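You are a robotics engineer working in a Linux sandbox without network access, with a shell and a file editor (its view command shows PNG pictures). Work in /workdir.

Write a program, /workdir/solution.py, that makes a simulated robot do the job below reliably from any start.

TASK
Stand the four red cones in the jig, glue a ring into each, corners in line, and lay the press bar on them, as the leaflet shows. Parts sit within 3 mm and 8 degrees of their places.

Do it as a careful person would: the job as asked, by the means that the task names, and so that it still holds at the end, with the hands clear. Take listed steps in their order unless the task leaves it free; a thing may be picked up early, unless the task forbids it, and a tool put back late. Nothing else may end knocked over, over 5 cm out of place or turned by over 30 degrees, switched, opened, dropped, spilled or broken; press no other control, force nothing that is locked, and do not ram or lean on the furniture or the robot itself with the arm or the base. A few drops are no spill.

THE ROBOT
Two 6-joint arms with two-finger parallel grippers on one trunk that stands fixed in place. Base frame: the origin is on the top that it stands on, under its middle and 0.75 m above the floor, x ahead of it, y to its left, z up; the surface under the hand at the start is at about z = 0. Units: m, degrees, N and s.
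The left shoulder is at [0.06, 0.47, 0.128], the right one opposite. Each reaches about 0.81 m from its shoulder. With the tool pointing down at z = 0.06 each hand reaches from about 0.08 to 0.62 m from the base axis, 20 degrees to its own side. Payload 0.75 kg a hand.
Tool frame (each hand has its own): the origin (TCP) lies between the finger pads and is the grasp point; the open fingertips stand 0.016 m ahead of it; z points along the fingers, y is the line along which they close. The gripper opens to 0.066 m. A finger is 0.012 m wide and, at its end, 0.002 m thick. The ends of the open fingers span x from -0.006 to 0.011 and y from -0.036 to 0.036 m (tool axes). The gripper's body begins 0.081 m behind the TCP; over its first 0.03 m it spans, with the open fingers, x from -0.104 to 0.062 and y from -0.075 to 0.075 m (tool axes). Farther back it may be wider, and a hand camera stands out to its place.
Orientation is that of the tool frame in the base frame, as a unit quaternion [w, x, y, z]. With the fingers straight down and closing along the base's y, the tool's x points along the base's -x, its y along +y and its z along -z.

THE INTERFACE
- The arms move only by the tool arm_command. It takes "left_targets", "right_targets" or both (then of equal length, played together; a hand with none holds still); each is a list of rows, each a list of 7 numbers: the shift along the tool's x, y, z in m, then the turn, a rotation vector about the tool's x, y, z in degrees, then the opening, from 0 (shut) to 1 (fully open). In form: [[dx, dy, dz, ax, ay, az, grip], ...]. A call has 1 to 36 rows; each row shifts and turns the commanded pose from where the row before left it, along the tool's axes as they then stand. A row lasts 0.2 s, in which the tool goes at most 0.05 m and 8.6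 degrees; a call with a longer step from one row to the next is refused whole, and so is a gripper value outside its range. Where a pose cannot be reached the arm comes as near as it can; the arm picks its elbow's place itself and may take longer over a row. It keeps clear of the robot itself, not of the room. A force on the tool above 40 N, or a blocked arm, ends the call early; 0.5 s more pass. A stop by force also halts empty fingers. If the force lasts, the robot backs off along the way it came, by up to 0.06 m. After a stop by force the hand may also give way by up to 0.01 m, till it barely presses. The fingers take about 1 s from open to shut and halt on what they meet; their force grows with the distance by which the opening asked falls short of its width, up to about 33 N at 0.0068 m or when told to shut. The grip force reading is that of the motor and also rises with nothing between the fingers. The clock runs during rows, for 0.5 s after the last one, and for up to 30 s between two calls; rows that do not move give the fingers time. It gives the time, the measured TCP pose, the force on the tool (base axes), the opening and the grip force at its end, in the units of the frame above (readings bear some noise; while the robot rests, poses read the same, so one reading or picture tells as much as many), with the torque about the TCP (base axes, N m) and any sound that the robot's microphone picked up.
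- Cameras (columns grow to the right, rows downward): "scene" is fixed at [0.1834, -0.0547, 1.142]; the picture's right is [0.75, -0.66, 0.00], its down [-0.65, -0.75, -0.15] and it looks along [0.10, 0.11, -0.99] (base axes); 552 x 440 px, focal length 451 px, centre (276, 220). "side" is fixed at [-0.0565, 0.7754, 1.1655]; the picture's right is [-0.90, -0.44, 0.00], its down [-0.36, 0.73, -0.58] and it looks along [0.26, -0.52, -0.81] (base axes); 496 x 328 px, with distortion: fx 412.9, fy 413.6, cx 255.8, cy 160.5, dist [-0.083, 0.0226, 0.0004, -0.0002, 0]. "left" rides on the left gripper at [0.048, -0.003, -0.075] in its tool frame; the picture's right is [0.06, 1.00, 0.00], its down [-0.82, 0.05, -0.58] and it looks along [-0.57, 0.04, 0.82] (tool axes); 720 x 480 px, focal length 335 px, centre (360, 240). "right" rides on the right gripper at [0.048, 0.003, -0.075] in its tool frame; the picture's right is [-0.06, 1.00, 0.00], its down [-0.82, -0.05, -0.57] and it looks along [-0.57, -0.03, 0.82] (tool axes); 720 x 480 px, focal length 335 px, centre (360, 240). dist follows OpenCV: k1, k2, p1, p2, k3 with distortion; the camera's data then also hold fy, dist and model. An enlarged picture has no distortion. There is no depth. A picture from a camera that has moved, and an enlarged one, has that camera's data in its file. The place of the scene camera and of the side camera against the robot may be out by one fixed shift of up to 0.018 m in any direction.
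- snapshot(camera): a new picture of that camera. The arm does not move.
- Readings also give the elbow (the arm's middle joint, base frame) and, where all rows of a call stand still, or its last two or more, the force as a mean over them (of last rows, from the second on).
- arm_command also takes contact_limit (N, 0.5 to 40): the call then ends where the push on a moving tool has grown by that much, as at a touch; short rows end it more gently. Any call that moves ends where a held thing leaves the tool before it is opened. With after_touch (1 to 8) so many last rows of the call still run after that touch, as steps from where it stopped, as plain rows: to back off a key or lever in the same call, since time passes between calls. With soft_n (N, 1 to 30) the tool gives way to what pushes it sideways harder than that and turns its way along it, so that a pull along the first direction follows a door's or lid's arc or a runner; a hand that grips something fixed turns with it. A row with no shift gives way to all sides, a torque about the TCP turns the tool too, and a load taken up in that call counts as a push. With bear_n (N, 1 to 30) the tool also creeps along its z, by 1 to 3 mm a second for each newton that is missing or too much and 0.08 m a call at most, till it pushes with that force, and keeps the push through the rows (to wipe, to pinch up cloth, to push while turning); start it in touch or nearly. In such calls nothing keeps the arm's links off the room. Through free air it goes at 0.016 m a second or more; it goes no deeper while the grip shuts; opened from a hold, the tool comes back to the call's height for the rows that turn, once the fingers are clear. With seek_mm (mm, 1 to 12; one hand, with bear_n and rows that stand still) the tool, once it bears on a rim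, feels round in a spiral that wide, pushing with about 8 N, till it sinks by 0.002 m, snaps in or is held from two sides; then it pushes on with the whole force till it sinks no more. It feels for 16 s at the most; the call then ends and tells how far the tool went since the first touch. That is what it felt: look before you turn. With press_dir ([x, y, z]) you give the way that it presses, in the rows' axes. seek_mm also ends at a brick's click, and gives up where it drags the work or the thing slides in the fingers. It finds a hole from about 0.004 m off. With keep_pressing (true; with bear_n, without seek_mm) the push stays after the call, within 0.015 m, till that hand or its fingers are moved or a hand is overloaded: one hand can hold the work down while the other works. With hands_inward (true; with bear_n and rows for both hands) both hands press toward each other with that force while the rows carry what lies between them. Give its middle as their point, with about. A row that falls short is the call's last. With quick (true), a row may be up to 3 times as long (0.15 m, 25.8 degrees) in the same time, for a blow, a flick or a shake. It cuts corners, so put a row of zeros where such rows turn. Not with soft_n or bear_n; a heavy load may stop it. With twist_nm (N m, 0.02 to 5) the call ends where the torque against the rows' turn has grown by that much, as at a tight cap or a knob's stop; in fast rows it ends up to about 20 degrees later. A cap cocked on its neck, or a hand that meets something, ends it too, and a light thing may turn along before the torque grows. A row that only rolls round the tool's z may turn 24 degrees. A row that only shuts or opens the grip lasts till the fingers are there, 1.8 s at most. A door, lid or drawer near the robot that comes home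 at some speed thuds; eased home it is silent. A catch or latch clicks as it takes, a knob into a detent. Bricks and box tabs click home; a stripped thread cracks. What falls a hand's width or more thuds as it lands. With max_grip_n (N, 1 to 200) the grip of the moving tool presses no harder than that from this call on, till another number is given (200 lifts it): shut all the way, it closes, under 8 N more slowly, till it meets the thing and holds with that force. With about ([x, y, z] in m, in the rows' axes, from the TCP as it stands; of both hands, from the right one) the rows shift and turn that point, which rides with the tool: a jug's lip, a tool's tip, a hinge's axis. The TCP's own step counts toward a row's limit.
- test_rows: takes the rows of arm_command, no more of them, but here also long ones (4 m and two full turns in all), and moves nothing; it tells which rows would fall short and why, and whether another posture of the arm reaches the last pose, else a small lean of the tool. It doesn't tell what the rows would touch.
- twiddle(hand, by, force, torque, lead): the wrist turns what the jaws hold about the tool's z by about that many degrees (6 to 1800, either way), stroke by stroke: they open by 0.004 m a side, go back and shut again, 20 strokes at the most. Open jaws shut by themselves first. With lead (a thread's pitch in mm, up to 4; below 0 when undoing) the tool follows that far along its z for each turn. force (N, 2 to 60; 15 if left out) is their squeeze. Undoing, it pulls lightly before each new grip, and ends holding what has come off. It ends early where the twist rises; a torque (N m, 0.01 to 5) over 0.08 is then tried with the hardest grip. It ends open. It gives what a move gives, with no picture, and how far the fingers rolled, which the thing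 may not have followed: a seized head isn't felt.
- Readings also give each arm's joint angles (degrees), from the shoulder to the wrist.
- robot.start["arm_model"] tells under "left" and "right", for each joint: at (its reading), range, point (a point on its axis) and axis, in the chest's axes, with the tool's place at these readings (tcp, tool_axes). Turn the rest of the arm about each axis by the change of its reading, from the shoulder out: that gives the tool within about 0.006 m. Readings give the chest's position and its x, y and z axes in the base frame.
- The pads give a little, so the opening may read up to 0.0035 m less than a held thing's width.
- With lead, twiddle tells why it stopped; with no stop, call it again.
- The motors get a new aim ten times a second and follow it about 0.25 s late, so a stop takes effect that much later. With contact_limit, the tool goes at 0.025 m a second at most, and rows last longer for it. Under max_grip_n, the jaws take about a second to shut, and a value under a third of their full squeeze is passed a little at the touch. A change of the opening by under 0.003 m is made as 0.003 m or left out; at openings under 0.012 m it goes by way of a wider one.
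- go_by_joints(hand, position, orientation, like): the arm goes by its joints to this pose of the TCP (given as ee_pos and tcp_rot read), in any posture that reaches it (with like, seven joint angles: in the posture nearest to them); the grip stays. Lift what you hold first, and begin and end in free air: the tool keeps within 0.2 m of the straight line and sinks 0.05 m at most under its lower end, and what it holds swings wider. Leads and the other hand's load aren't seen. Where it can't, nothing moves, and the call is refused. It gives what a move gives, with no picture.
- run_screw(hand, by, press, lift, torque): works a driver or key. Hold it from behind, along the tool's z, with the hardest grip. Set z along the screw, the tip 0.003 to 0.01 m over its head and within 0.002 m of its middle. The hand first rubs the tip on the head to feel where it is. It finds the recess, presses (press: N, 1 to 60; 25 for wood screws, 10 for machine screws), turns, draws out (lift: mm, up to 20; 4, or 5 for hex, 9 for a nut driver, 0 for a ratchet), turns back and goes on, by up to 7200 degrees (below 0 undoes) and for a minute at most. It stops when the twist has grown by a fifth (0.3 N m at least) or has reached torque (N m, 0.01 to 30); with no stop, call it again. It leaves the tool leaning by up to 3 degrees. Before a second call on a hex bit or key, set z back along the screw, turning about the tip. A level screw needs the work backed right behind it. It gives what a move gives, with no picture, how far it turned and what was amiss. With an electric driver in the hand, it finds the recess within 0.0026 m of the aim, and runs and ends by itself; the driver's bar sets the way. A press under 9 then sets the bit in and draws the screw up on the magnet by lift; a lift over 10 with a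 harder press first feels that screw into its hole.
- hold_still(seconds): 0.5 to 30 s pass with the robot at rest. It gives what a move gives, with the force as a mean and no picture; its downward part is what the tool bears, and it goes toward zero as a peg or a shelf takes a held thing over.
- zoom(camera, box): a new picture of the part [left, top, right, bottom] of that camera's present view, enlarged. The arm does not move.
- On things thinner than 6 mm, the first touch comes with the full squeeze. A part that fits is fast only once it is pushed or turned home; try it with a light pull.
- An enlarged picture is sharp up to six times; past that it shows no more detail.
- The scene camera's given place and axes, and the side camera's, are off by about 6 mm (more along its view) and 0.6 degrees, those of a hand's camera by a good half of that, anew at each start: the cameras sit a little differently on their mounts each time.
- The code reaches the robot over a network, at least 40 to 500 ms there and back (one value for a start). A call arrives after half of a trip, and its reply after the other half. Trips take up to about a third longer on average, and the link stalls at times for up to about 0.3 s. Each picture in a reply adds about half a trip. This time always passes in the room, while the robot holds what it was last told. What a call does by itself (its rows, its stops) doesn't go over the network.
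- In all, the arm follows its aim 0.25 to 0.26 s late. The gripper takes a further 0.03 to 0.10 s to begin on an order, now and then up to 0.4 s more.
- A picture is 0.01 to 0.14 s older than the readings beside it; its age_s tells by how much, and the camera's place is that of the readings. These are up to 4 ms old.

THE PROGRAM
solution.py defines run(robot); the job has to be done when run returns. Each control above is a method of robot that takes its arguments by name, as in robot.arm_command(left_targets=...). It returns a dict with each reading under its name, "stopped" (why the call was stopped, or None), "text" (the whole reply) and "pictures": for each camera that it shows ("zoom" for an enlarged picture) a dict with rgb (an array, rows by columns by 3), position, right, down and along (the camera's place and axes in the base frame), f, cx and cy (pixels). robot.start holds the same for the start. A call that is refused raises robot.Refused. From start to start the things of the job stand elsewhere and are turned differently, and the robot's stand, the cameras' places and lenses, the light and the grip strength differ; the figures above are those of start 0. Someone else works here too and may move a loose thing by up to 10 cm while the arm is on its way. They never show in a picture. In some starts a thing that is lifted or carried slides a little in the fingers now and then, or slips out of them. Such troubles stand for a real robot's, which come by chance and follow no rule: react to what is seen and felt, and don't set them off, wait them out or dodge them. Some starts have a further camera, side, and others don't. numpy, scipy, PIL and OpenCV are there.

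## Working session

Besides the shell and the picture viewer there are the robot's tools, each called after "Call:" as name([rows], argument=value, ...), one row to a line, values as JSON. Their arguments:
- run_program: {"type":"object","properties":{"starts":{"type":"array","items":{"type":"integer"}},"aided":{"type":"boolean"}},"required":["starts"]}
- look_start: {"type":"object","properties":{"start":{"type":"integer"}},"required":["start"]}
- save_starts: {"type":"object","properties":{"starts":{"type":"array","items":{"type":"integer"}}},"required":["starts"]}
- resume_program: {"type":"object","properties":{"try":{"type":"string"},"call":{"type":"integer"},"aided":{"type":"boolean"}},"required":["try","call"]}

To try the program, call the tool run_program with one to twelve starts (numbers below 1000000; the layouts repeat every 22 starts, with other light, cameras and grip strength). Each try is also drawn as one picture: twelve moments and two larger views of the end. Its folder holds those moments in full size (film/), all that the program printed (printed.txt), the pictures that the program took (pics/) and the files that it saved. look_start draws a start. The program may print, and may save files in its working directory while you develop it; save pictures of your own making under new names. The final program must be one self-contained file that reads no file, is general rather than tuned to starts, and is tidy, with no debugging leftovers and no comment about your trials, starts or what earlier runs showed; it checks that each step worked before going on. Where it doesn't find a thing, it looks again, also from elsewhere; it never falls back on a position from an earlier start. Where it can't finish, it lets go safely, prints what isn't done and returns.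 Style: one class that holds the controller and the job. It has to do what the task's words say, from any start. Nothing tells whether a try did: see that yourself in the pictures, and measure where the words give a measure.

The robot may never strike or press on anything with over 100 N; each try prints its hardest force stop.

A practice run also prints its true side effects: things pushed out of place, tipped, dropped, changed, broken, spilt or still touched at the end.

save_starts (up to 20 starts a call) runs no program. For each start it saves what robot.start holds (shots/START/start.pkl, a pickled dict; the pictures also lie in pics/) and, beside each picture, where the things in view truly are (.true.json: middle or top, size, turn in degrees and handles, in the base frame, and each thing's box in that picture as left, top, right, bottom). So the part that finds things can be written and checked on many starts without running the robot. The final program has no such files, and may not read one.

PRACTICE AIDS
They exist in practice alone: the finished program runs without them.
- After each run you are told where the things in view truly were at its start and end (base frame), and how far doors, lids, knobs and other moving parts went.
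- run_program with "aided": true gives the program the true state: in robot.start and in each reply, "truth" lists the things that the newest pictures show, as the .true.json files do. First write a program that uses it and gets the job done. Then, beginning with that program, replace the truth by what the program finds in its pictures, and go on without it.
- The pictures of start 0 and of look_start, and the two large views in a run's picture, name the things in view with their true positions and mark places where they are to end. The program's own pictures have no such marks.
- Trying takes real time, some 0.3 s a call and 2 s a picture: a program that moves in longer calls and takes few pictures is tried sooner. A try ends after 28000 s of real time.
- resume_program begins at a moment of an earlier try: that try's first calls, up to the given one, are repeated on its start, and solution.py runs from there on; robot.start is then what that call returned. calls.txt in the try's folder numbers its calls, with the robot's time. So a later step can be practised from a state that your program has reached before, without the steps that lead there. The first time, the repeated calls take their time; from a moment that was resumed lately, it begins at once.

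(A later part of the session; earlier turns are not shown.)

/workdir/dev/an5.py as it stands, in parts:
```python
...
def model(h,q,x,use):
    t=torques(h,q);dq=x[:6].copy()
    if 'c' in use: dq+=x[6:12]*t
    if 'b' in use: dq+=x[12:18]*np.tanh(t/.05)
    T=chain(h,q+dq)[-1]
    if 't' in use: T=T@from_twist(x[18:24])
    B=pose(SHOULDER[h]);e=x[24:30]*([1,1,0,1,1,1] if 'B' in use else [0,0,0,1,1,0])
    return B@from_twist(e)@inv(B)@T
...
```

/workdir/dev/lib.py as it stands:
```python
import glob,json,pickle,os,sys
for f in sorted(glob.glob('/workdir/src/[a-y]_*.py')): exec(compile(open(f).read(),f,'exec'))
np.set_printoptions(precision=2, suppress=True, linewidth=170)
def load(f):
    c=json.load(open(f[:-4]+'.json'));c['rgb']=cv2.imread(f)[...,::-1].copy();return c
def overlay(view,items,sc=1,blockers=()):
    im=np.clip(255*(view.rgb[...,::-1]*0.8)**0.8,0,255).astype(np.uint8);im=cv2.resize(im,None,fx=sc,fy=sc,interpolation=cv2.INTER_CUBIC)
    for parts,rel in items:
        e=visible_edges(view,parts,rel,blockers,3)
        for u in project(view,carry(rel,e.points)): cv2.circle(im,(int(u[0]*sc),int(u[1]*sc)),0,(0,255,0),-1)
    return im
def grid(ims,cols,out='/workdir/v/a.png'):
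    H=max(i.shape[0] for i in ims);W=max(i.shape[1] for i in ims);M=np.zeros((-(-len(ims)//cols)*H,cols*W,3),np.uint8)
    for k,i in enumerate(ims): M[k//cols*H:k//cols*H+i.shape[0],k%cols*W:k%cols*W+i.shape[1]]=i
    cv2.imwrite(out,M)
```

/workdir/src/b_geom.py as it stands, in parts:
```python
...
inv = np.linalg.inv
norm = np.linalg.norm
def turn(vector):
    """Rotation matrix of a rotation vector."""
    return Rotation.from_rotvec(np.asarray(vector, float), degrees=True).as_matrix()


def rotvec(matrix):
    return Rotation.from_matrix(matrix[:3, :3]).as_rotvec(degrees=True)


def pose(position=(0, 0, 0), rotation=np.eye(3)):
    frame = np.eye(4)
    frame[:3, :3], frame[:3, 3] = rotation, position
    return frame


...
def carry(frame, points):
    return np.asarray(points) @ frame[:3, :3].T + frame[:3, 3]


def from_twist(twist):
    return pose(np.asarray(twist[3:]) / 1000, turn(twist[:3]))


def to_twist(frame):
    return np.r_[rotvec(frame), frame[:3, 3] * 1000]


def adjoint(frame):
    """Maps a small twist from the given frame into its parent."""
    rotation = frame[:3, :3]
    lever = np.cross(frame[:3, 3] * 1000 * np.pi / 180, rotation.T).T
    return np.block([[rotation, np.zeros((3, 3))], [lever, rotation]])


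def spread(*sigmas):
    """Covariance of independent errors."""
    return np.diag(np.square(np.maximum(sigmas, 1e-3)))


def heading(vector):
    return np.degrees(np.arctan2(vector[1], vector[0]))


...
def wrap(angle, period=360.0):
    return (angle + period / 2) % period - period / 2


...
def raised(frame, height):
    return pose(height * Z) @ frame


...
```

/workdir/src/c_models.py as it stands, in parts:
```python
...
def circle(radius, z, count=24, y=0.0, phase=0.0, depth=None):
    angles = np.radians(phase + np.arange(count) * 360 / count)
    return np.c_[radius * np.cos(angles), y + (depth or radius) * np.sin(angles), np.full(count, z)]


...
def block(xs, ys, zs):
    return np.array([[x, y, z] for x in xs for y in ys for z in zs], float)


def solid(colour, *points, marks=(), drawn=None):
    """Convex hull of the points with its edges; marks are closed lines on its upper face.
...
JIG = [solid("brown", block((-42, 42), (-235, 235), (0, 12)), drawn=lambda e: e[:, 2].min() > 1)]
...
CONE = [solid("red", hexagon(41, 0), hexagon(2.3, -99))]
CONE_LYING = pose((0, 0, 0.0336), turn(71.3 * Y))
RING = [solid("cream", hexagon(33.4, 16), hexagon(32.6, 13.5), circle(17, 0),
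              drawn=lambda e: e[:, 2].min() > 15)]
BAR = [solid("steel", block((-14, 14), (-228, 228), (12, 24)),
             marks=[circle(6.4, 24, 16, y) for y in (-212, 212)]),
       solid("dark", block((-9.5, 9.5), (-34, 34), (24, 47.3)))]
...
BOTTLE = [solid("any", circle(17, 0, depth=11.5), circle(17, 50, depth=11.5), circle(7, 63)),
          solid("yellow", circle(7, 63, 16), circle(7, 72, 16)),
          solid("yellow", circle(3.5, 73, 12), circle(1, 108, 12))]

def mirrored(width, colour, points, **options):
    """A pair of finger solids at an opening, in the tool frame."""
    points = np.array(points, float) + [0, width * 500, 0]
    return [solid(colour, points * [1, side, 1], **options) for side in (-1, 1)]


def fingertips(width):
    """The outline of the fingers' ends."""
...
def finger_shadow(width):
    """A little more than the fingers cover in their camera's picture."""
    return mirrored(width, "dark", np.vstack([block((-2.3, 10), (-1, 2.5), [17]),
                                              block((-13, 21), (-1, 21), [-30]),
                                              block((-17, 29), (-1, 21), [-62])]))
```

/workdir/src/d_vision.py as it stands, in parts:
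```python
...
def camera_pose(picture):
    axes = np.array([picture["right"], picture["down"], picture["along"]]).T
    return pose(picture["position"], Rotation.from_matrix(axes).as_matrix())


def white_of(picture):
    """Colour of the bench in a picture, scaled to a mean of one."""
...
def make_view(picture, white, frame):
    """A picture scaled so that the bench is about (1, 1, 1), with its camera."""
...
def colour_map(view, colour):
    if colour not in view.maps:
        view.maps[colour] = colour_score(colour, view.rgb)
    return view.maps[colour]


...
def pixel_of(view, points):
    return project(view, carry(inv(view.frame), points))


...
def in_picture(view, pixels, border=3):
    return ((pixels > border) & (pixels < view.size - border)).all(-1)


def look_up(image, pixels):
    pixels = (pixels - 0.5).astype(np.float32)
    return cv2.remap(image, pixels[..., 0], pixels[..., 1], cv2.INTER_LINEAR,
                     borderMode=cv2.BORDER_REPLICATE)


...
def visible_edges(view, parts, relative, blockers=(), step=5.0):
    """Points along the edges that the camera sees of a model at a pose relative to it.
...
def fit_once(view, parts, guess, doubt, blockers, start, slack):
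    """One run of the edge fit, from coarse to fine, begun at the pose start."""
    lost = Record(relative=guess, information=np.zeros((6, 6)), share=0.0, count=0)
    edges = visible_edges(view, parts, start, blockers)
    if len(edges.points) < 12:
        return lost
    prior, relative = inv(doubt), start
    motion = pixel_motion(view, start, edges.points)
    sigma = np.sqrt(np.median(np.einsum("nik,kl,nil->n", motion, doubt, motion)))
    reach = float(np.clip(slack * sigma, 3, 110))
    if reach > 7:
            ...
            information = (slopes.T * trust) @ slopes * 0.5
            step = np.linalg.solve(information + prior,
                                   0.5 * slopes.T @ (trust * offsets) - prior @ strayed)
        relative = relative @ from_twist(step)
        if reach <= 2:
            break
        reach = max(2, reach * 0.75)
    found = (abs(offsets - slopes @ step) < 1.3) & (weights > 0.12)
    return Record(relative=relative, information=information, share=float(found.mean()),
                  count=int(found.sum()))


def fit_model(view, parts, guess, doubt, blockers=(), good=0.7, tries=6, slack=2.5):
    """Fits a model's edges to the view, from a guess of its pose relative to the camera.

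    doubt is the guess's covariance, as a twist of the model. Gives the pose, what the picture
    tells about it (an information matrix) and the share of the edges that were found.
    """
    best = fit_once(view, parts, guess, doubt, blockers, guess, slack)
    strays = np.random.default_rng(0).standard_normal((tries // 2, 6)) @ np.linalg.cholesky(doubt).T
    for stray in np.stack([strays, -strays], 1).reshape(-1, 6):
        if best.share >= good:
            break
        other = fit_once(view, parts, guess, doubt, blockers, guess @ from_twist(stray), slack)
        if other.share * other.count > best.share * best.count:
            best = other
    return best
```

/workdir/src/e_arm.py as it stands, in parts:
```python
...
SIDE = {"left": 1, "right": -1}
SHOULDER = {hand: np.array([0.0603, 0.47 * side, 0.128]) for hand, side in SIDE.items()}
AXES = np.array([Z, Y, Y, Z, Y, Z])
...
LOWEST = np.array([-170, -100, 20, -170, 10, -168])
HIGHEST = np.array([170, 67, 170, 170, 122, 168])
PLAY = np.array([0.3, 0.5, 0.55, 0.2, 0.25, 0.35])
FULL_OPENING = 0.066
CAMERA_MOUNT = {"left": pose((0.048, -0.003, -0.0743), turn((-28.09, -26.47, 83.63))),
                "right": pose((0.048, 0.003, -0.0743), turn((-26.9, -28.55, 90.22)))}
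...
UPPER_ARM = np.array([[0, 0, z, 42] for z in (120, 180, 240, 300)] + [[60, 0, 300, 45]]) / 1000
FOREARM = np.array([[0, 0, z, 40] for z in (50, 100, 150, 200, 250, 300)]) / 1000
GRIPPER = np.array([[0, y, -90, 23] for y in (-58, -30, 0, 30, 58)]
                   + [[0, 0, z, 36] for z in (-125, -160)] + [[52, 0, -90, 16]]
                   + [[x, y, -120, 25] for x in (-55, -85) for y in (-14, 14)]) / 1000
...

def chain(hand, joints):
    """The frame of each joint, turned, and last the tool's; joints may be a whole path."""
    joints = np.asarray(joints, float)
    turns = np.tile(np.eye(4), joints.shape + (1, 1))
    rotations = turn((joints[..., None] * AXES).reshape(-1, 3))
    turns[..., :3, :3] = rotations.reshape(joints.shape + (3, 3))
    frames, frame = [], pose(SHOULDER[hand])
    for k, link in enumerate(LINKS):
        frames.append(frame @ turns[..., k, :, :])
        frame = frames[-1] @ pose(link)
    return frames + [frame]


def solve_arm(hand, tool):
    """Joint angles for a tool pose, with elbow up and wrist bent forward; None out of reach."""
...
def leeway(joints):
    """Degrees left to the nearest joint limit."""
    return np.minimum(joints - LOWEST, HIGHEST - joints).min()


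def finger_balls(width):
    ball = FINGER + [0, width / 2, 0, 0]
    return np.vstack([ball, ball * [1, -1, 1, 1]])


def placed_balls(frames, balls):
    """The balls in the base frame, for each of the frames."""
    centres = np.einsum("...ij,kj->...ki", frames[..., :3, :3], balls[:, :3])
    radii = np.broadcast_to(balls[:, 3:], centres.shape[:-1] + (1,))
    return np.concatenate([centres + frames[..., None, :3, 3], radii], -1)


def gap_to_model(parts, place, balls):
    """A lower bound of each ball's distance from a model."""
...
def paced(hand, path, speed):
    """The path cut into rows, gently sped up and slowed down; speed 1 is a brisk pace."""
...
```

View /workdir/v/a.png

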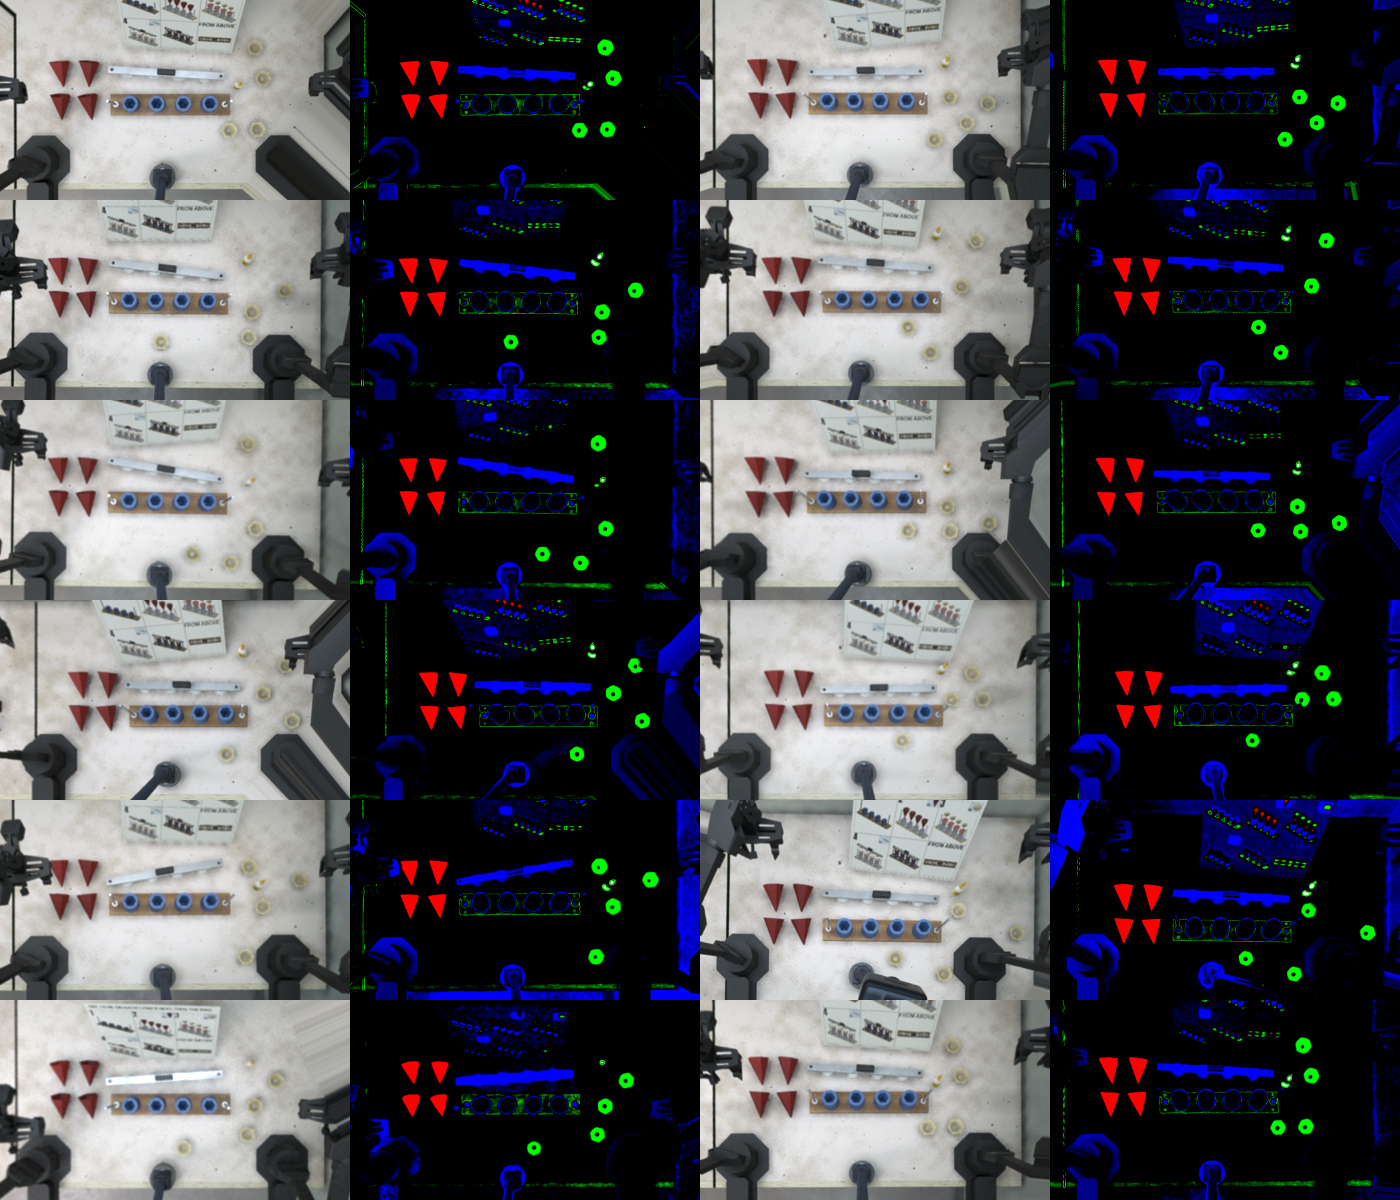

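```bash
cd /workdir; python3 - <<'E'
s=open('/workdir/src/d_vision.py').read()
s=s.replace('''    lost = Record(relative=guess, information=np.zeros((6, 6)), share=0.0, count=0)''','''    lost = Record(share=0.0, count=0)''')
s=s.replace('''    return Record(relative=relative, information=information, share=float(found.mean()),
                  count=int(found.sum()))''','''    return Record(relative=relative, information=information, pull=prior @ (strayed + step),
                  share=float(found.mean()), count=int(found.sum()))''')
s=s.replace('''    doubt is the guess's covariance, as a twist of the model. Gives the pose, what the picture
    tells about it (an information matrix) and the share of the edges that were found.''','''    doubt is the guess's covariance, as a twist of the model. Gives the pose, what the picture
    tells there (curvature and slope of the likelihood) and the share of the edges found.''')
s=s.rstrip()+'''


def colour_spots(view, colour, height, radius, most=8):
    """Places on the bench, best first, where a patch of that colour and size lies."""
    cell = 0.004
    xs, ys = np.meshgrid(np.arange(-0.08, 0.66, cell), np.arange(-0.7, 0.62, cell))
    plane = np.dstack([xs, ys, np.full(xs.shape, height)])
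    pixels = pixel_of(view, plane)
    plan = look_up(colour_map(view, colour), pixels) * in_picture(view, pixels, 0)
    near, far = (cv2.GaussianBlur(plan, (0, 0), k * radius / cell) for k in (0.7, 1.6))
    patch = near - far
    peaks = (patch > 0.07) & (patch >= cv2.dilate(patch, np.ones((11, 11))))
    return plane[peaks][np.argsort(-patch[peaks])][:most] * [1, 1, 0]


'''
open('/workdir/src/d_vision.py','w').write(s)
s=open('/workdir/src/c_models.py').read()
s=s.replace('''def mirrored(''','''# What stands round the work: the robot's own pole and bases, and, from the jig, the bench's walls.
FLOOR = [solid("any", block((-300, 1000), (-1200, 1200), (-100, 0)))]
STAND = [solid("any", circle(radius, 0, 12), circle(radius, top, 12))
         for radius, top in ((24, 1100), (55, 40))]
BASE = [solid("any", circle(radius, 0, 12), circle(radius, top, 12))
        for radius, top in ((100, 22), (62, 165))]
WALLS = [solid("any", block((-700, 600), (-800, -625), (-100, 1000))),
         solid("any", block((430, 600), (-800, 1200), (-100, 1000)))]
LEAFLET = [solid("any", block((225, 430), (-310, 310), [0]), block((345, 430), (-310, 310), [250]))]


def edge_balls(parts):
    """Small balls along a model's outline, to stand for it while it is carried."""
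    points = []
    for part in parts:
        for corner, other in itertools.combinations(part.corners[::1 + len(part.corners) // 14], 2):
            points += list(np.linspace(corner, other, 2 + int(norm(other - corner) / 0.02)))
    points = np.array(points)
    outermost = np.argsort(-norm(points - points.mean(0), axis=1))
    _, first = np.unique((points[outermost] / 0.02).round(), axis=0, return_index=True)
    return np.c_[points[outermost][first], np.full(len(first), 0.001)]


def kind(parts, count, colour, height, radius, headings, rest=np.eye(4), usual=0.75):
    """A sort of thing. It shows as a patch of a colour, at a height and of a radius.

    rest is its pose on the bench under that patch, headings the turns to try, and usual the
    share of its edges that a good fit finds.
    """
    return Record(parts=parts, count=count, colour=colour, height=height, radius=radius, rest=rest,
                  headings=headings, usual=usual, balls=edge_balls(parts))


KINDS = {
    "jig": kind(JIG, 1, "blue", 0.05, 0.03, (0,), pose((0, 0.05, 0)), usual=0.65),
    "cone": kind(CONE, 4, "red", 0.03, 0.03, sorted(range(-180, 180, 24), key=abs),
                 pose((0.027, 0, 0)) @ CONE_LYING),
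    "bar": kind(BAR, 1, "dark", 0.045, 0.014, sorted(range(-90, 90, 10), key=abs), usual=0.6),
    "ring": kind(RING, 4, "cream", 0.015, 0.028, (0, 20, 40)),
    "bottle": kind(BOTTLE, 1, "yellow", 0.055, 0.009, (90, 45, 135, 0), usual=0.65),
}


def kind_of(name):
    return KINDS[name.split()[0]]


def mirrored(''')
open('/workdir/src/c_models.py','w').write(s)
E
cat > src/f_core.py <<'E'
# ---------------------------------------------------------------- the controller

JOINT_DOUBT = spread(0.5, 0.6, 0.6, 1.8, 1.6, 3.2)
SLACK = spread(0.25, 0.25, 0.25, 0.8, 0.8, 0.8)
FIT_NOISE = spread(0.2, 0.2, 0.2, 0.3, 0.3, 0.3)
ON_BENCH = spread(0.2, 0.2, 14, 14, 14, 0.3)
IN_HAND = spread(7, 7, 7, 5, 5, 5)
MARGIN = 0.022


class Assembly:
    """The robot's belief about the bench, its moves and the job.

    The belief is a Kalman filter over a tree of frames: hands, cameras and things, each placed
    in its parent. A step that goes wrong raises RuntimeError and is tried again after a new look.
    """

    def __init__(self, robot):
        self.robot = robot
        self.nodes, self.arms, self.slots = {}, {}, {}
        self.doubt = np.zeros((0, 0))
        pictures = robot.start["pictures"]
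        self.white = {camera: white_of(pictures[camera]) for camera in ("scene", *SIDE)}
        self.scene_size = np.array(pictures["scene"]["rgb"].shape[1::-1])
        self.lenses = {}
        self.set_node("scene camera", None, camera_pose(pictures["scene"]),
                      spread(0.5, 0.5, 0.5, 9, 9, 11))
        for hand in SIDE:
            self.arms[hand] = Record(offsets=np.zeros(6), grip=1.0, load=None)
            self.set_doubt(hand + " joints", JOINT_DOUBT)
            self.set_node(hand, None, np.eye(4), SLACK)
            self.set_node(hand + " camera", hand, CAMERA_MOUNT[hand],
                          spread(0.3, 0.3, 0.3, 2.7, 2.7, 2.7))
        self.take_readings(robot.start)
        for hand in SIDE:
            self.restart_command(hand)

    # ------------------------------------------------------------ belief

    def set_doubt(self, name, doubt):
        if name not in self.slots:
            self.slots[name] = slice(len(self.doubt), len(self.doubt) + 6)
            self.doubt = np.pad(self.doubt, (0, 6))
        slot = self.slots[name]
        self.doubt[slot], self.doubt[:, slot] = 0, 0
        self.doubt[slot, slot] = doubt

    def add_doubt(self, name, doubt):
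        self.doubt[self.slots[name], self.slots[name]] += doubt

    def set_node(self, name, parent, local, doubt, wander=IN_HAND):
        """wander is how far the thing may have strayed when it isn't seen where it should be."""
        self.nodes[name] = Record(parent=parent, local=local, wander=wander)
        self.set_doubt(name, doubt)

    def things(self, sort=None):
        return [name for name in self.nodes if name.split()[0] in ([sort] if sort else KINDS)]

    def joints(self, hand):
        return self.arms[hand].reading + self.arms[hand].offsets

    def place(self, name):
        """A frame's pose in the base frame."""
        if name is None:
            return np.eye(4)
        node = self.nodes[name]
        above = chain(name, self.joints(name))[-1] if name in SIDE else self.place(node.parent)
        return above @ node.local

    def seen_from(self, origin, name):
        return inv(self.place(origin)) @ self.place(name)

    def slopes(self, name, origin=None):
        """Derivative, by the filter's state, of a frame's twist against another frame."""
        slopes = np.zeros((6, len(self.doubt)))
        if name in SIDE:
            back = inv(self.place(name))
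            slopes[:, self.slots[name + " joints"]] = np.transpose(
                [adjoint(back @ frame)[:, :3] @ axis
                 for frame, axis in zip(chain(name, self.joints(name)), AXES)])
        elif self.nodes[name].parent:
            slopes = adjoint(inv(self.nodes[name].local)) @ self.slopes(self.nodes[name].parent)
        slopes[:, self.slots[name]] += np.eye(6)
        if origin:
            slopes -= adjoint(self.seen_from(name, origin)) @ self.slopes(origin)
        return slopes

    def doubt_between(self, origin, name):
        slopes = self.slopes(name, origin)
        return slopes @ self.doubt @ slopes.T + FIT_NOISE

    def hand_over(self, name, parent, doubt, wander=IN_HAND):
        """From now on the thing rides with another frame."""
        change = np.eye(len(self.doubt))
        change[self.slots[name]] = self.slopes(name, parent)
        self.doubt = change @ self.doubt @ change.T
        self.nodes[name] = Record(parent=parent, local=self.seen_from(parent, name), wander=wander)
        self.add_doubt(name, doubt)

    def weigh(self, camera, name, fit):
        """The change of state that a fit calls for, the doubt it removes and how odd it is."""
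        slopes, prior = self.slopes(name, camera), inv(self.doubt_between(camera, name))
        miss = to_twist(inv(self.seen_from(camera, name)) @ fit.relative)
        left = inv(fit.information + prior)
        twist = left @ (fit.information @ miss + fit.pull)
        gain = self.doubt @ slopes.T @ prior
        return gain @ twist, gain @ (inv(prior) - left) @ gain.T, twist @ prior @ twist

    def absorb(self, camera, name, fit):
        change, removed, oddness = self.weigh(camera, name, fit)
        if oddness > 25:
            self.add_doubt(name, 4 * self.nodes[name].wander)
            change, removed, _ = self.weigh(camera, name, fit)
        self.doubt -= (removed + removed.T) / 2
        for other, node in self.nodes.items():
            node.local = node.local @ from_twist(change[self.slots[other]])
        for hand, arm in self.arms.items():
            arm.offsets = arm.offsets + change[self.slots[hand + " joints"]]

    def fade_slack(self, hand, degrees):
        """What the joint offsets don't explain holds only near the posture where it was seen."""
        kept, slot = np.exp(-degrees / 150), self.slots[hand]
        self.nodes[hand].local = from_twist(kept * to_twist(self.nodes[hand].local))
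        self.doubt[slot] *= kept
        self.doubt[:, slot] *= kept
        self.add_doubt(hand, (1 - kept ** 2) * SLACK)

    # ------------------------------------------------------------ looking

    def view_of(self, camera, picture):
        view = make_view(picture, self.white[camera], self.place(camera + " camera"))
        view.camera, view.hand = camera + " camera", camera if camera in SIDE else None
        balls = np.vstack([self.arm_balls(hand) for hand in SIDE if hand != camera])
        view.balls = np.c_[carry(inv(view.frame), balls[:, :3]), balls[:, 3] + 0.004]
        return view

    def snapshot(self, camera):
        reply = self.robot.snapshot(camera=camera)
        self.take_readings(reply)
        return self.view_of(camera, reply["pictures"][camera])

    def zoom(self, camera, points):
        """An enlarged picture that shows the points."""
        picture = self.robot.start["pictures"][camera]
        size = np.array(picture["rgb"].shape[1::-1])
        lens = Record(f=picture["f"], centre=np.array([picture["cx"], picture["cy"]]),
                      frame=self.place(camera + " camera"))
        pixels = pixel_of(lens, points)
        half = np.clip((np.ptp(pixels, axis=0) / size).max() * 1.25, 1 / 6, 1) * size / 2
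        middle = np.clip((pixels.min(0) + pixels.max(0)) / 2, half, size - half)
        box = [int(round(edge)) for edge in (*(middle - half), *(middle + half))]
        return self.view_of(camera, self.robot.zoom(camera=camera, box=box)["pictures"]["zoom"])

    def blockers(self, view, name):
        """What may hide a thing in a view, with its pose relative to the camera."""
        models = [(kind_of(other).parts, self.seen_from(view.camera, other))
                  for other in self.things() if other != name]
        if view.hand:
            models.append((finger_shadow(self.arms[view.hand].width),
                           self.seen_from(view.camera, view.hand)))
        return models

    def observe(self, view, name):
        """Corrects the belief by a thing's edges. None if they are out of sight, False if amiss."""
        sort, blockers = kind_of(name), self.blockers(view, name)
        guess, doubt = self.seen_from(view.camera, name), self.doubt_between(view.camera, name)
        if len(visible_edges(view, sort.parts, guess, blockers).points) < 16:
            return None
        fit = fit_model(view, sort.parts, guess, doubt, blockers, sort.usual, 2)
        if fit.share < sort.usual and name != "jig":
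            wider = fit_model(view, sort.parts, guess, doubt + self.nodes[name].wander, blockers,
                              sort.usual)
            if wider.share > fit.share + 0.1:
                fit = wider
        if fit.share < 0.62 * sort.usual or fit.count < 10:
            return False
        self.absorb(view.camera, name, fit)
        return True

    def look(self, camera, name, *others):
        """Takes a picture in which the thing must show; the others are used if they do."""
        view = self.snapshot(camera)
        for other in others:
            self.observe(view, other)
        if not self.observe(view, name):
            raise RuntimeError(f"the {name} is not where it should be")

    def match_spot(self, view, sort, spot):
        """The best fit of a thing that lies on the bench at a spot, with its doubt there."""
        blockers, best = self.blockers(view, None), Record(share=0.0, count=0)
        into = adjoint(inv(sort.rest))
        doubt = into @ (ON_BENCH + spread(0.6, 0.6, 0, 0, 0, 8)) @ into.T
        for yaw in sort.headings:
            guess = inv(self.place(view.camera)) @ pose(spot, turn(yaw * Z)) @ sort.rest
            fit = fit_model(view, sort.parts, guess, doubt, blockers, tries=0)
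            if fit.count >= 10 and fit.share > best.share:
                best = fit
            if best.share > sort.usual + 0.05:
                break
        return best

    def set_on_bench(self, name, place, looseness):
        """Believes a thing to rest on the bench at about a place, as flat as it can lie."""
        rest = kind_of(name).rest
        level = place @ inv(rest)
        level = pose(level[:3, 3] * [1, 1, 0], turn(heading(level[:, 0]) * Z))
        into = adjoint(inv(rest))
        doubt = spread(0.2, 0.2, looseness, looseness, looseness, 0.3)
        self.set_node(name, None, level @ rest, into @ doubt @ into.T, into @ ON_BENCH @ into.T)

    def is_free(self, spot):
        """Whether no known thing, and no part of the robot, takes up a spot on the bench."""
        ball = np.array([[spot[0], spot[1], 0.012, 0.008]])
        models = [(kind_of(name).parts, self.place(name)) for name in self.things()]
        return all(gap_to_model(parts, place, ball)[0] > 0 for parts, place in models + self.stands())

    def discover(self, view, label):
        """Adds the things of a kind that the view shows and that are still missing."""
        sort = KINDS[label]
        for spot in colour_spots(view, sort.colour, sort.height, sort.radius):
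            missing = [name for name in names_of(label) if name not in self.nodes]
            if missing and self.is_free(spot):
                fit = self.match_spot(view, sort, spot)
                if fit.share > 0.8 * sort.usual:
                    self.set_on_bench(missing[0], self.place(view.camera) @ fit.relative, 100)
                    self.absorb(view.camera, missing[0], fit)

    def calibrate_camera(self, hand):
        """Finds how the hand's camera sits, from the fingertips that it sees."""
        view = self.snapshot(hand)
        fit = fit_model(view, fingertips(self.arms[hand].width), self.seen_from(view.camera, hand),
                        self.doubt_between(view.camera, hand), good=0.9)
        if fit.share > 0.6:
            self.absorb(view.camera, hand, fit)
        return view

    # ------------------------------------------------------------ keeping clear

    def arm_balls(self, hand, joints=None):
        frames = chain(hand, self.joints(hand) if joints is None else joints)
        return np.concatenate([placed_balls(frames[1], UPPER_ARM), placed_balls(frames[3], FOREARM),
                               placed_balls(frames[6], GRIPPER),
                               placed_balls(frames[6], finger_balls(self.arms[hand].width))], -2)

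    def stands(self):
        return [(STAND, np.eye(4))] + [(BASE, pose(SHOULDER[hand] * [1, 1, 0])) for hand in SIDE]

    def gaps(self, hand, path, touched=(), load=None):
        """For each posture, the least distance from the arm and its load to anything else.

        Fingers and load may come near the touched things. load is a thing and its pose in the hand.
        """
        path = np.atleast_2d(path)
        balls = self.arm_balls(hand, path)
        upper, body = len(UPPER_ARM), len(UPPER_ARM) + len(FOREARM) + len(GRIPPER)
        if load:
            carried = placed_balls(chain(hand, path)[-1] @ load[1], kind_of(load[0]).balls)
            balls = np.concatenate([balls, carried], 1)
        checks = [(parts, place, balls[:, upper:]) for parts, place in self.stands()]
        checks += [(FLOOR, np.eye(4), balls[:, :body if "bench" in touched else None])]
        if "jig" in self.nodes:
            bench = pose(self.place("jig")[:3, 3])
            checks += [(WALLS, bench, balls), (LEAFLET, bench, balls[:, :body])]
        for name in self.things():
            if name != self.arms[hand].load and not (load and name == load[0]):
                checks.append((kind_of(name).parts, self.place(name),
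                               balls[:, :body if name in touched else None]))
        other = self.arm_balls(other_hand(hand))
        apart = norm(balls[:, :body, None, :3] - other[:, :3], axis=-1)
        apart = (apart - balls[:, :body, None, 3] - other[:, 3]).min((1, 2)) - 0.02
        return np.min([gap_to_model(*check).min(1) for check in checks] + [apart], axis=0)

    def posture(self, hand, tool):
        """The joint angles that bring the tool to a pose; None if the arm can't take them."""
        joints = solve_arm(hand, tool @ inv(self.nodes[hand].local))
        return None if joints is None or leeway(joints) < 0 else joints

    def strain(self, hand, tools, touched=(), load=None):
        """A cost of passing through these tool poses: high near joint limits and obstacles."""
        path = [self.posture(hand, tool) for tool in tools]
        if any(joints is None for joints in path) or abs(np.diff(path, axis=0)).max(initial=0) > 45:
            return np.inf
        gap, room = self.gaps(hand, path, touched, load).min(), leeway(np.array(path))
        if gap < 0 or room < 3:
            return np.inf
        return 150 * max(0, 1 - gap / 0.025) ** 2 + 150 * max(0, 1 - room / 20) ** 2

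    def load_of(self, hand):
        name = self.arms[hand].load
        return name and (name, self.nodes[name].local)

    def route(self, hand, goal):
        """A path of joint angles to the goal that keeps clear of everything."""
        start, load = self.joints(hand), self.load_of(hand)
        ends = self.gaps(hand, [start, goal], load=load)

        def rated(*stops):
            legs = [np.linspace(a, b, 2 + int(abs(b - a).max() / 2.5))
                    for a, b in zip((start, *stops), (*stops, goal))]
            path = np.vstack(legs)
            gone = np.r_[0, np.cumsum(abs(np.diff(path, axis=0)).max(1))]
            wanted = np.min([ends[0] + (gone - 3) / 1000, ends[1] + (gone[-1] - gone - 3) / 1000,
                             np.full(len(path), MARGIN)], axis=0)
            gaps = self.gaps(hand, path, load=load)
            return Record(path=path, lack=max(0, (wanted - gaps).max()), gap=gaps.min())

        def detours():
            yield ()
            for height in (0.05, 0.1, 0.16):
                lifted = [self.posture(hand, raised(chain(hand, end)[-1], height))
                          for end in (start, goal)]
                lifted = [joints for joints in lifted if joints is not None]
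                yield from [(joints,) for joints in lifted] + [lifted]
            random = np.random.default_rng(0)
            for reach in np.linspace(8, 35, 60):
                stops = np.linspace(start, goal, 4)[1:3] + reach * random.standard_normal(6)
                yield np.clip(stops + reach / 2 * random.standard_normal((2, 6)), LOWEST, HIGHEST)

        best = None
        for stops in detours():
            option = rated(*stops)
            if option.lack == 0:
                return option.path
            if best is None or option.lack < best.lack:
                best = option
        if best.gap < min(0.002, ends.min() - 0.002):
            raise RuntimeError(f"the {hand} arm finds no free way")
        return best.path

    # ------------------------------------------------------------ moving

    def take_readings(self, reply):
        for hand, arm in self.arms.items():
            w, x, y, z = reply[hand + "_tcp_rot"]
            arm.tool = pose(reply[hand + "_ee_pos"], Rotation.from_quat([x, y, z, w]).as_matrix())
            arm.width = reply[hand + "_gripper_width"]
            arm.reading = np.delete(reply[hand + "_joint angles"], 2) * joint_signs(hand)
            finer = solve_arm(hand, arm.tool)
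            if finer is not None and abs(finer - arm.reading).max() < 0.6:
                arm.reading = finer

    def restart_command(self, hand):
        """At the start and after a stop, the commanded pose is the measured one."""
        arm = self.arms[hand]
        arm.command, arm.commanded_tool, arm.lean = arm.reading, arm.tool, np.zeros(6)

    def send(self, hand, rows, **options):
        before = self.arms[hand].reading
        reply = self.robot.arm_command(**{hand + "_targets": rows}, **options)
        self.take_readings(reply)
        self.fade_slack(hand, abs(self.arms[hand].reading - before).sum())
        if reply["stopped"]:
            self.restart_command(hand)
            raise RuntimeError(f"the {hand} arm was stopped: {reply['stopped']}")

    def play(self, hand, path, speed=1.0):
        """Runs the arm along a path of joint angles.

        Each joint's command leads by the play that friction leaves it, on the side to which it
        last moved, and by the sag that the joint shows now.
        """
        arm = self.arms[hand]
        aim = self.joints(hand)
        sag = arm.command - aim - PLAY * arm.lean
        rows = []
        for joints in paced(hand, path, speed):
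            moves = abs(joints - aim) > 0.07
            arm.lean = np.where(moves, np.sign(joints - aim), arm.lean)
            aim = np.where(moves, joints, aim)
            arm.command = aim + sag + PLAY * arm.lean
            goal = chain(hand, arm.command)[-1]
            whole = inv(arm.commanded_tool) @ goal
            pieces = 1 + int(max(norm(whole[:3, 3]) / 0.049, norm(rotvec(whole)) / 8.5))
            for tool in between(arm.commanded_tool, goal, pieces):
                step = inv(arm.commanded_tool) @ tool
                rows.append([*map(float, step[:3, 3]), *map(float, rotvec(step)), arm.grip])
                arm.commanded_tool = tool
        for first in range(0, len(rows), 36):
            self.send(hand, rows[first:first + 36])

    def travel(self, hand, tool, speed=1.0):
        """Goes to a tool pose by a free way."""
        goal = self.posture(hand, tool)
        if goal is None:
            raise RuntimeError(f"the {hand} arm can't reach there")
        self.play(hand, self.route(hand, goal), speed)

    def glide(self, hand, *tools, speed=0.5):
        """Goes through tool poses in straight lines."""
        path, last = [self.joints(hand)], self.place(hand)
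        for tool in tools:
            count = 1 + int(max(norm(tool[:3, 3] - last[:3, 3]) / 0.01, norm(rotvec(inv(last) @ tool)) / 3))
            path += [solve_arm(hand, step @ inv(self.nodes[hand].local))
                     for step in between(last, tool, count)]
            last = tool
        if any(joints is None or leeway(joints) < -3 for joints in path[1:]):
            raise RuntimeError(f"the {hand} arm can't reach there")
        self.play(hand, np.array(path), speed)

    def settle(self, hand, tool, within=1.0, speed=0.5):
        """Glides to a tool pose and corrects till it is within so many mm; gives the miss."""
        for _ in range(5):
            self.glide(hand, tool, speed=speed)
            twist = to_twist(inv(tool) @ self.place(hand))
            miss = norm(twist[3:]) + 0.7 * norm(twist[:3])
            if miss < within:
                break
        return miss

    def set_grip(self, hand, opening, **options):
        self.arms[hand].grip = float(np.clip(opening / FULL_OPENING, 0, 1))
        self.send(hand, [[0, 0, 0, 0, 0, 0, self.arms[hand].grip]] * 2, **options)

E
cat >> src/b_geom.py <<'E'
def between(first, last, count):
    """So many poses along the straight way from the first to the last, which is among them."""
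    shift, swing = last[:3, 3] - first[:3, 3], rotvec(inv(first) @ last)
    return [pose(first[:3, 3] + share * shift, first[:3, :3] @ turn(share * swing))
            for share in np.arange(1, count + 1) / count]


E
python3 - <<'E'
s=open('/workdir/src/e_arm.py').read()
s=s.replace('''def chain(''','''def other_hand(hand):
    return "left" if hand == "right" else "right"


def joint_signs(hand):
    """The left arm's readings are mirrored."""
    return np.where(AXES[:, 2] > 0, -SIDE[hand], 1)


def chain(''')
open('/workdir/src/e_arm.py','w').write(s)
s=open('/workdir/src/c_models.py').read()
s=s.replace('''def mirrored(''','''def names_of(label):
    count = KINDS[label].count
    return [label] if count == 1 else [f"{label} {k + 1}" for k in range(count)]


def mirrored(''')
open('/workdir/src/c_models.py','w').write(s)
s=open('/workdir/src/f_core.py').read()
s=s.replace('''        self.scene_size = np.array(pictures["scene"]["rgb"].shape[1::-1])
        self.lenses = {}
''','')
open('/workdir/src/f_core.py','w').write(s)
E
tail -c 300 src/b_geom.py; tail -c 200 src/c_models.py
cat > dev/det.py <<'E'
exec(open('/workdir/dev/lib.py').read())
import time
def truth_of(st):
    T={}
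    for f in glob.glob(f'shots/{st}/pics/*true.json'):
        for t in json.load(open(f))['things']: T[(t['name'],*t['centre'])]=t
    return list(T.values())
CEN={'cone':(0,0,-.0495),'ring':(0,0,.008),'bottle':(0,0,.054),'bar':(0,0,.024)}
for st in map(int,sys.argv[1:]):
    S=pickle.load(open(f'shots/{st}/start.pkl','rb'))
    J=Assembly(Record(start=S));t=time.time();log=[]
    ms=J.match_spot
    def m2(view,sort,spot):
        f=ms(view,sort,spot);log.append(f'{sort.colour[0:2]}{f.share:.2f}');return f
    J.match_spot=m2
    v=J.view_of('scene',S['pictures']['scene'])
    for k in KINDS: J.discover(v,k)
    T=truth_of(st);out=[]
    for n in J.things():
        if n=='jig': continue
        k=n.split()[0];c=carry(J.place(n),CEN[k]);b=min([t for t in T if k in t['name']],key=lambda t:norm(c-t['centre']))
        ye=wrap(heading(J.place(n)[:,1])-b['yaw']-(90 if k=='bottle' else 0),60 if k=='ring' else 180)
        out.append(f'{norm(c-b["centre"])*1e3:.0f}/{ye:.0f}')
    print(st,len(J.things()),f'{time.time()-t:.1f}s',to_twist(J.place('jig'))[2:5],' '.join(out),'|',' '.join(log))
E
python3 dev/det.py $(seq 0 39)
```

```text
y poses along the straight way from the first to the last, which is among them."""
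    shift, swing = last[:3, 3] - first[:3, 3], rotvec(inv(first) @ last)
    return [pose(first[:3, 3] + share * shift, first[:3, :3] @ turn(share * swing))
            for share in np.arange(1, count + 1) / count]


ock((-2.3, 10), (-1, 2.5), [17]),
                                              block((-13, 21), (-1, 21), [-30]),
                                              block((-17, 29), (-1, 21), [-62])]))


0 10 1.9s [   0.11  285.27 -128.33] 6/1 8/0 6/-0 5/-1 4/10 3/6 2/-2 3/-2 3/-27 | bl0.46 bl0.53 re0.85 re0.95 re0.85 re0.76 da0.17 da0.00 da0.00 cr1.00 cr1.00 cr1.00 cr1.00 ye0.82
1 10 0.3s [ -0.01 272.59  19.69] 10/-2 10/-1 6/-0 10/0 10/-17 11/-12 10/-26 11/6 10/-42 | bl0.62 re0.84 re0.83 re0.81 da0.88 cr0.92 cr1.00 cr0.86 cr1.00 ye0.68
2 10 0.4s [   0.07  285.74 -120.2 ] 11/-2 11/-1 12/1 11/-0 10/0 12/-15 11/4 12/19 11/22 | bl0.44 bl0.59 re0.85 re0.82 re0.82 re0.82 da0.85 cr1.00 cr1.00 cr1.00 cr0.00 cr0.00 ye0.69
3 11 1.2s [  -0.2   281.32 -115.5 ] 19/0 17/-2 19/-0 17/1 15/-0 18/27 17/-22 17/-19 16/1 16/90 | bl0.47 bl0.56 re0.82 re0.73 re0.82 re0.82 da0.00 da0.00 da0.92 cr1.00 cr1.00 cr1.00 cr1.00 ye0.70
4 10 0.6s [  -0.56  287.58 -122.2 ] 15/-3 19/-1 13/-1 16/-1 10/-1 10/1 11/4 11/-1 9/-61 | bl0.48 bl0.62 re0.81 re0.81 re0.81 re0.79 da0.92 cr1.00 cr1.00 cr1.00 cr0.00 cr0.00 cr0.00 ye0.70
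5 10 0.5s [  -0.23  282.3  -111.49] 19/-2 20/-2 20/-0 19/1 18/-1 20/7 22/-1 20/-4 18/3 | bl0.46 bl0.58 re0.85 re0.79 re0.82 re0.83 da0.88 cr1.00 cr1.00 cr1.00 cr0.00 cr0.00 cr0.00 ye0.80
6 11 0.8s [  -0.11  291.03 -174.73] 11/-3 10/-2 15/-1 11/-2 11/-0 10/-3 11/-2 11/-5 11/-2 22/-28 | bl0.46 bl0.57 re0.69 re0.69 re0.80 re0.74 da0.89 cr1.00 cr1.00 cr1.00 cr1.00 ye0.59
7 11 1.6s [   0.07  206.71 -128.87] 29/-3 29/-1 23/-1 26/-2 645/89 26/-5 29/-4 27/-6 25/-2 26/-34 | bl0.45 bl0.58 re0.77 re0.79 re0.79 re0.77 da0.21 da0.56 cr1.00 cr1.00 cr1.00 cr1.00 ye0.61
8 10 4.4s [ -0.87 289.76 -19.14] 17/2 23/-1 18/-1 22/-1 7/24 13/7 15/-3 15/-0 12/-16 | bl0.48 bl0.43 bl0.76 re0.76 re0.74 re0.76 re0.68 da0.00 da0.36 da0.00 da0.34 da0.32 da0.34 da0.36 da0.40 cr1.00 cr1.00 cr1.00 cr1.00 ye0.72
9 10 1.4s [  -0.05  260.67 -153.91] 46/-1 45/-1 45/0 42/-0 41/-0 39/-10 40/-5 37/7 39/73 | bl0.43 bl0.60 re0.91 re0.85 re0.92 re0.80 da0.00 da0.11 da0.85 cr1.00 cr1.00 cr0.00 cr1.00 cr0.00 cr0.00 cr0.00 ye0.69
10 10 0.7s [  -0.01  287.67 -115.89] 18/-3 15/-1 16/1 14/-2 17/-0 15/7 15/-6 15/-2 14/57 | bl0.42 bl0.61 re0.78 re0.81 re0.86 re0.76 da0.92 cr1.00 cr1.00 cr1.00 cr0.00 cr0.00 ye0.62
11 10 2.0s [  -0.06  294.94 -141.57] 18/1 17/2 20/0 18/2 18/4 17/-7 17/13 16/-4 16/16 | bl0.56 re0.71 re0.73 re0.70 re0.72 da0.16 da0.36 cr1.00 cr1.00 cr1.00 cr1.00 ye0.79
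12 8 0.5s [  0.03 236.09  -1.06] 23/-3 23/-1 25/4 22/-0 23/20 22/9 23/-34 | bl0.57 re0.81 re0.84 re0.80 da0.87 cr0.93 cr0.00 cr0.92 cr0.00 cr0.00 ye0.65
13 10 1.2s [   0.52  282.79 -164.91] 21/-2 20/-2 18/1 18/-1 17/1 15/15 13/0 14/-1 15/-54 | bl0.50 bl0.62 re0.81 re0.78 re0.84 re0.81 da0.25 da0.89 cr1.00 cr1.00 cr1.00 cr0.00 cr0.00 ye0.65
14 9 1.7s [  -0.19  236.27 -180.56] 6/-1 6/-4 6/2 5/0 646/89 4/0 4/4 12/11 | bl0.58 re0.78 re0.72 re0.71 re0.76 da0.00 da0.56 cr1.00 cr0.00 cr0.00 cr1.00 cr0.00 ye0.73
15 10 2.0s [  0.35 224.93 -79.75] 13/7 5/-0 5/0 11/3 672/-86 7/0 5/26 7/14 14/19 | bl0.41 bl0.60 re0.72 re0.76 re0.76 re0.72 da0.24 da0.24 da0.50 cr1.00 cr0.00 cr0.83 cr1.00 cr0.00 ye0.69
16 11 1.6s [   0.41  282.5  -125.36] 13/3 12/-3 12/-0 11/-0 690/81 5/-0 4/7 2/-3 2/24 12/42 | bl0.57 re0.76 re0.71 re0.70 re0.76 da0.00 da0.53 cr1.00 cr1.00 cr1.00 cr0.92 ye0.64
17 10 1.3s [  -0.06  274.67 -129.58] 7/-4 8/-3 7/-1 7/-1 7/-0 9/-4 9/-3 8/-13 4/5 | bl0.63 re0.70 re0.76 re0.79 re0.79 da0.00 da0.92 cr1.00 cr1.00 cr1.00 cr0.00 cr0.00 cr0.00 ye0.41 ye0.64
18 11 0.7s [  -0.95  175.29 -173.79] 6/-3 6/-2 8/-2 7/-1 7/-1 17/5 13/3 12/-4 10/4 47/89 | bl0.58 re0.87 re0.84 re0.91 re0.92 da0.27 da0.90 cr1.00 cr0.92 cr1.00 cr1.00 ye0.59
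19 9 2.5s [ -0.04 267.83  66.65] 14/-1 11/0 11/-1 18/0 15/-2 17/-21 18/-21 15/-22 | bl0.43 bl0.52 bl0.57 re0.76 re0.79 re0.76 da0.00 da0.31 da0.19 da0.00 da0.16 cr0.92 cr0.83 cr1.00 cr0.92 ye0.79
20 8 2.8s [ -0.02 285.2   68.85] 10/-0 43/-60 6/-12 6/28 4/14 5/7 6/-25 | bl0.38 bl0.52 bl0.55 re0.58 re0.64 re0.65 da0.19 da0.19 da0.20 da0.20 da0.00 da0.00 cr0.92 cr0.83 cr1.00 cr0.83 ye0.73
21 10 0.8s [  -0.19  288.52 -185.19] 9/-3 9/-2 11/0 9/-2 10/-0 7/20 9/-5 8/-0 7/54 | bl0.48 bl0.61 re0.71 re0.79 re0.90 re0.72 da0.87 cr1.00 cr1.00 cr1.00 cr0.00 cr0.00 cr0.00 ye0.64
22 11 0.5s [   0.07  287.46 -123.15] 10/-0 10/-3 8/-1 9/1 9/-0 11/6 11/3 11/-2 10/-0 9/-77 | bl0.45 bl0.58 re0.82 re0.76 re0.82 re0.84 da0.87 cr1.00 cr1.00 cr1.00 cr1.00 ye0.69
23 10 0.3s [  0.12 293.42  12.29] 13/-2 13/-2 14/1 15/0 17/-22 15/-20 14/-5 15/8 15/-86 | bl0.63 re0.86 re0.86 re0.88 da0.84 cr1.00 cr1.00 cr1.00 cr1.00 ye0.75
24 10 1.8s [   0.37  286.98 -133.92] 3/4 3/-3 6/-0 4/3 6/1 8/6 7/-19 7/18 8/19 | bl0.44 bl0.61 re0.67 re0.69 re0.70 re0.69 da0.00 da0.43 da0.94 cr1.00 cr0.92 cr1.00 cr0.00 ye0.55
25 9 1.0s [  0.47 262.46  73.05] 25/-3 25/2 24/4 20/1 20/-21 17/24 17/2 14/6 | bl0.58 re0.74 re0.70 re0.75 da0.00 da0.81 cr0.83 cr1.00 cr0.00 cr1.00 cr0.00 ye0.68
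26 8 1.7s [   0.11  275.24 -130.01] 11/2 6/-1 4/-0 9/4 627/-84 7/10 12/33 | bl0.41 bl0.54 re0.83 re0.79 re0.76 re0.72 da0.00 da0.00 da0.64 cr0.00 cr0.92 cr0.00 cr0.00 ye0.82
27 9 1.1s [  -0.17  289.02 -137.66] 12/-0 10/1 11/1 11/2 10/-0 9/9 9/-2 11/2 | bl0.59 re0.88 re0.81 re0.93 re0.79 da0.16 da0.99 cr1.00 cr0.00 cr1.00 cr0.00 cr0.00 cr0.00 cr0.00 ye0.76
28 10 0.6s [   0.24  283.85 -192.79] 13/-2 12/-2 14/0 13/-2 13/0 15/-2 14/-1 14/-2 13/66 | bl0.47 bl0.60 re0.91 re0.86 re0.84 re0.78 da0.86 cr1.00 cr0.00 cr1.00 cr1.00 cr0.00 cr0.00 ye0.67
29 11 0.7s [  -0.17  242.78 -122.29] 14/-1 14/-1 18/-0 17/-1 13/-0 13/-3 13/-3 13/-3 14/-0 15/7 | bl0.58 re0.83 re0.81 re0.71 re0.72 da0.87 cr1.00 cr1.00 cr1.00 cr1.00 ye0.70
30 9 2.8s [  0.23 282.01 -34.13] 4/-0 4/2 4/3 4/27 4/3 3/-2 4/-0 4/-10 | bl0.83 re0.67 re0.60 re0.69 re0.70 da0.16 da0.17 da0.14 da0.22 cr0.83 cr1.00 cr1.00 cr1.00 ye0.71
31 9 1.3s [   0.46  228.63 -179.29] 10/-4 10/5 10/4 27/60 5/0 5/-9 2/10 6/31 | bl0.45 bl0.57 re0.70 re0.70 re0.67 re0.67 da0.00 da0.88 cr0.92 cr0.00 cr0.00 cr1.00 cr0.00 cr0.00 ye0.53
32 10 2.3s [   0.05  289.63 -131.82] 6/1 12/-1 8/-0 6/6 8/-0 7/12 8/-7 9/-2 6/-75 | bl0.43 bl0.60 re0.74 re0.79 re0.75 re0.70 da0.00 da0.00 da0.16 da0.90 cr1.00 cr1.00 cr1.00 cr0.00 cr0.00 cr0.00 cr0.00 ye0.65
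33 10 1.4s [  0.45 286.87 -39.43] 7/-1 7/2 9/2 10/0 13/12 12/-4 13/9 11/-2 11/15 | bl0.50 bl0.41 bl0.81 re0.87 re0.86 re0.88 re0.81 da0.30 da0.30 da0.16 cr1.00 cr1.00 cr1.00 cr1.00 ye0.71
34 11 2.8s [   0.36  219.97 -176.7 ] 18/-1 17/1 11/0 11/-0 14/0 15/-2 13/22 12/-6 12/8 16/62 | bl0.57 re0.75 re0.80 re0.79 re0.66 da0.00 da0.09 da0.19 da0.20 da0.91 cr1.00 cr1.00 cr0.92 cr1.00 ye0.73
35 10 0.7s [  -0.25  270.75 -159.47] 27/-2 28/-0 26/-0 27/2 22/-0 23/19 24/-1 25/-0 19/-55 | bl0.42 bl0.59 re0.91 re0.82 re0.82 re0.83 da0.00 da0.88 cr1.00 cr1.00 cr1.00 cr0.00 cr0.00 ye0.76
36 10 2.0s [  -0.33  221.7  -180.92] 7/-3 8/-3 8/-4 7/-0 9/-0 12/0 13/1 11/2 11/-90 | bl0.47 bl0.56 re0.76 re0.79 re0.71 re0.81 da0.29 da0.19 da0.00 da0.89 cr1.00 cr1.00 cr0.00 cr1.00 cr0.00 cr0.00 ye0.64
37 11 2.4s [ -0.16 237.84 -83.16] 7/-3 6/-1 11/1 8/-2 645/-89 8/-2 6/-6 5/20 6/9 9/-18 | bl0.57 re0.76 re0.79 re0.79 re0.79 da0.00 da0.00 da0.44 da0.48 cr1.00 cr1.00 cr1.00 cr1.00 ye0.64
38 11 0.9s [  -0.12  265.48 -134.67] 19/1 19/-3 18/1 18/-1 18/0 18/-0 18/2 17/17 16/-2 18/88 | bl0.58 re0.86 re0.76 re0.78 re0.86 da0.00 da0.85 cr1.00 cr1.00 cr1.00 cr1.00 ye0.58
39 9 1.7s [   0.34  289.74 -134.46] 5/2 6/1 7/2 6/2 8/5 9/-2 8/-9 7/-9 | bl0.56 re0.84 re0.76 re0.75 re0.75 da0.19 da0.45 cr1.00 cr1.00 cr1.00 cr0.00 cr0.00 ye0.77
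```

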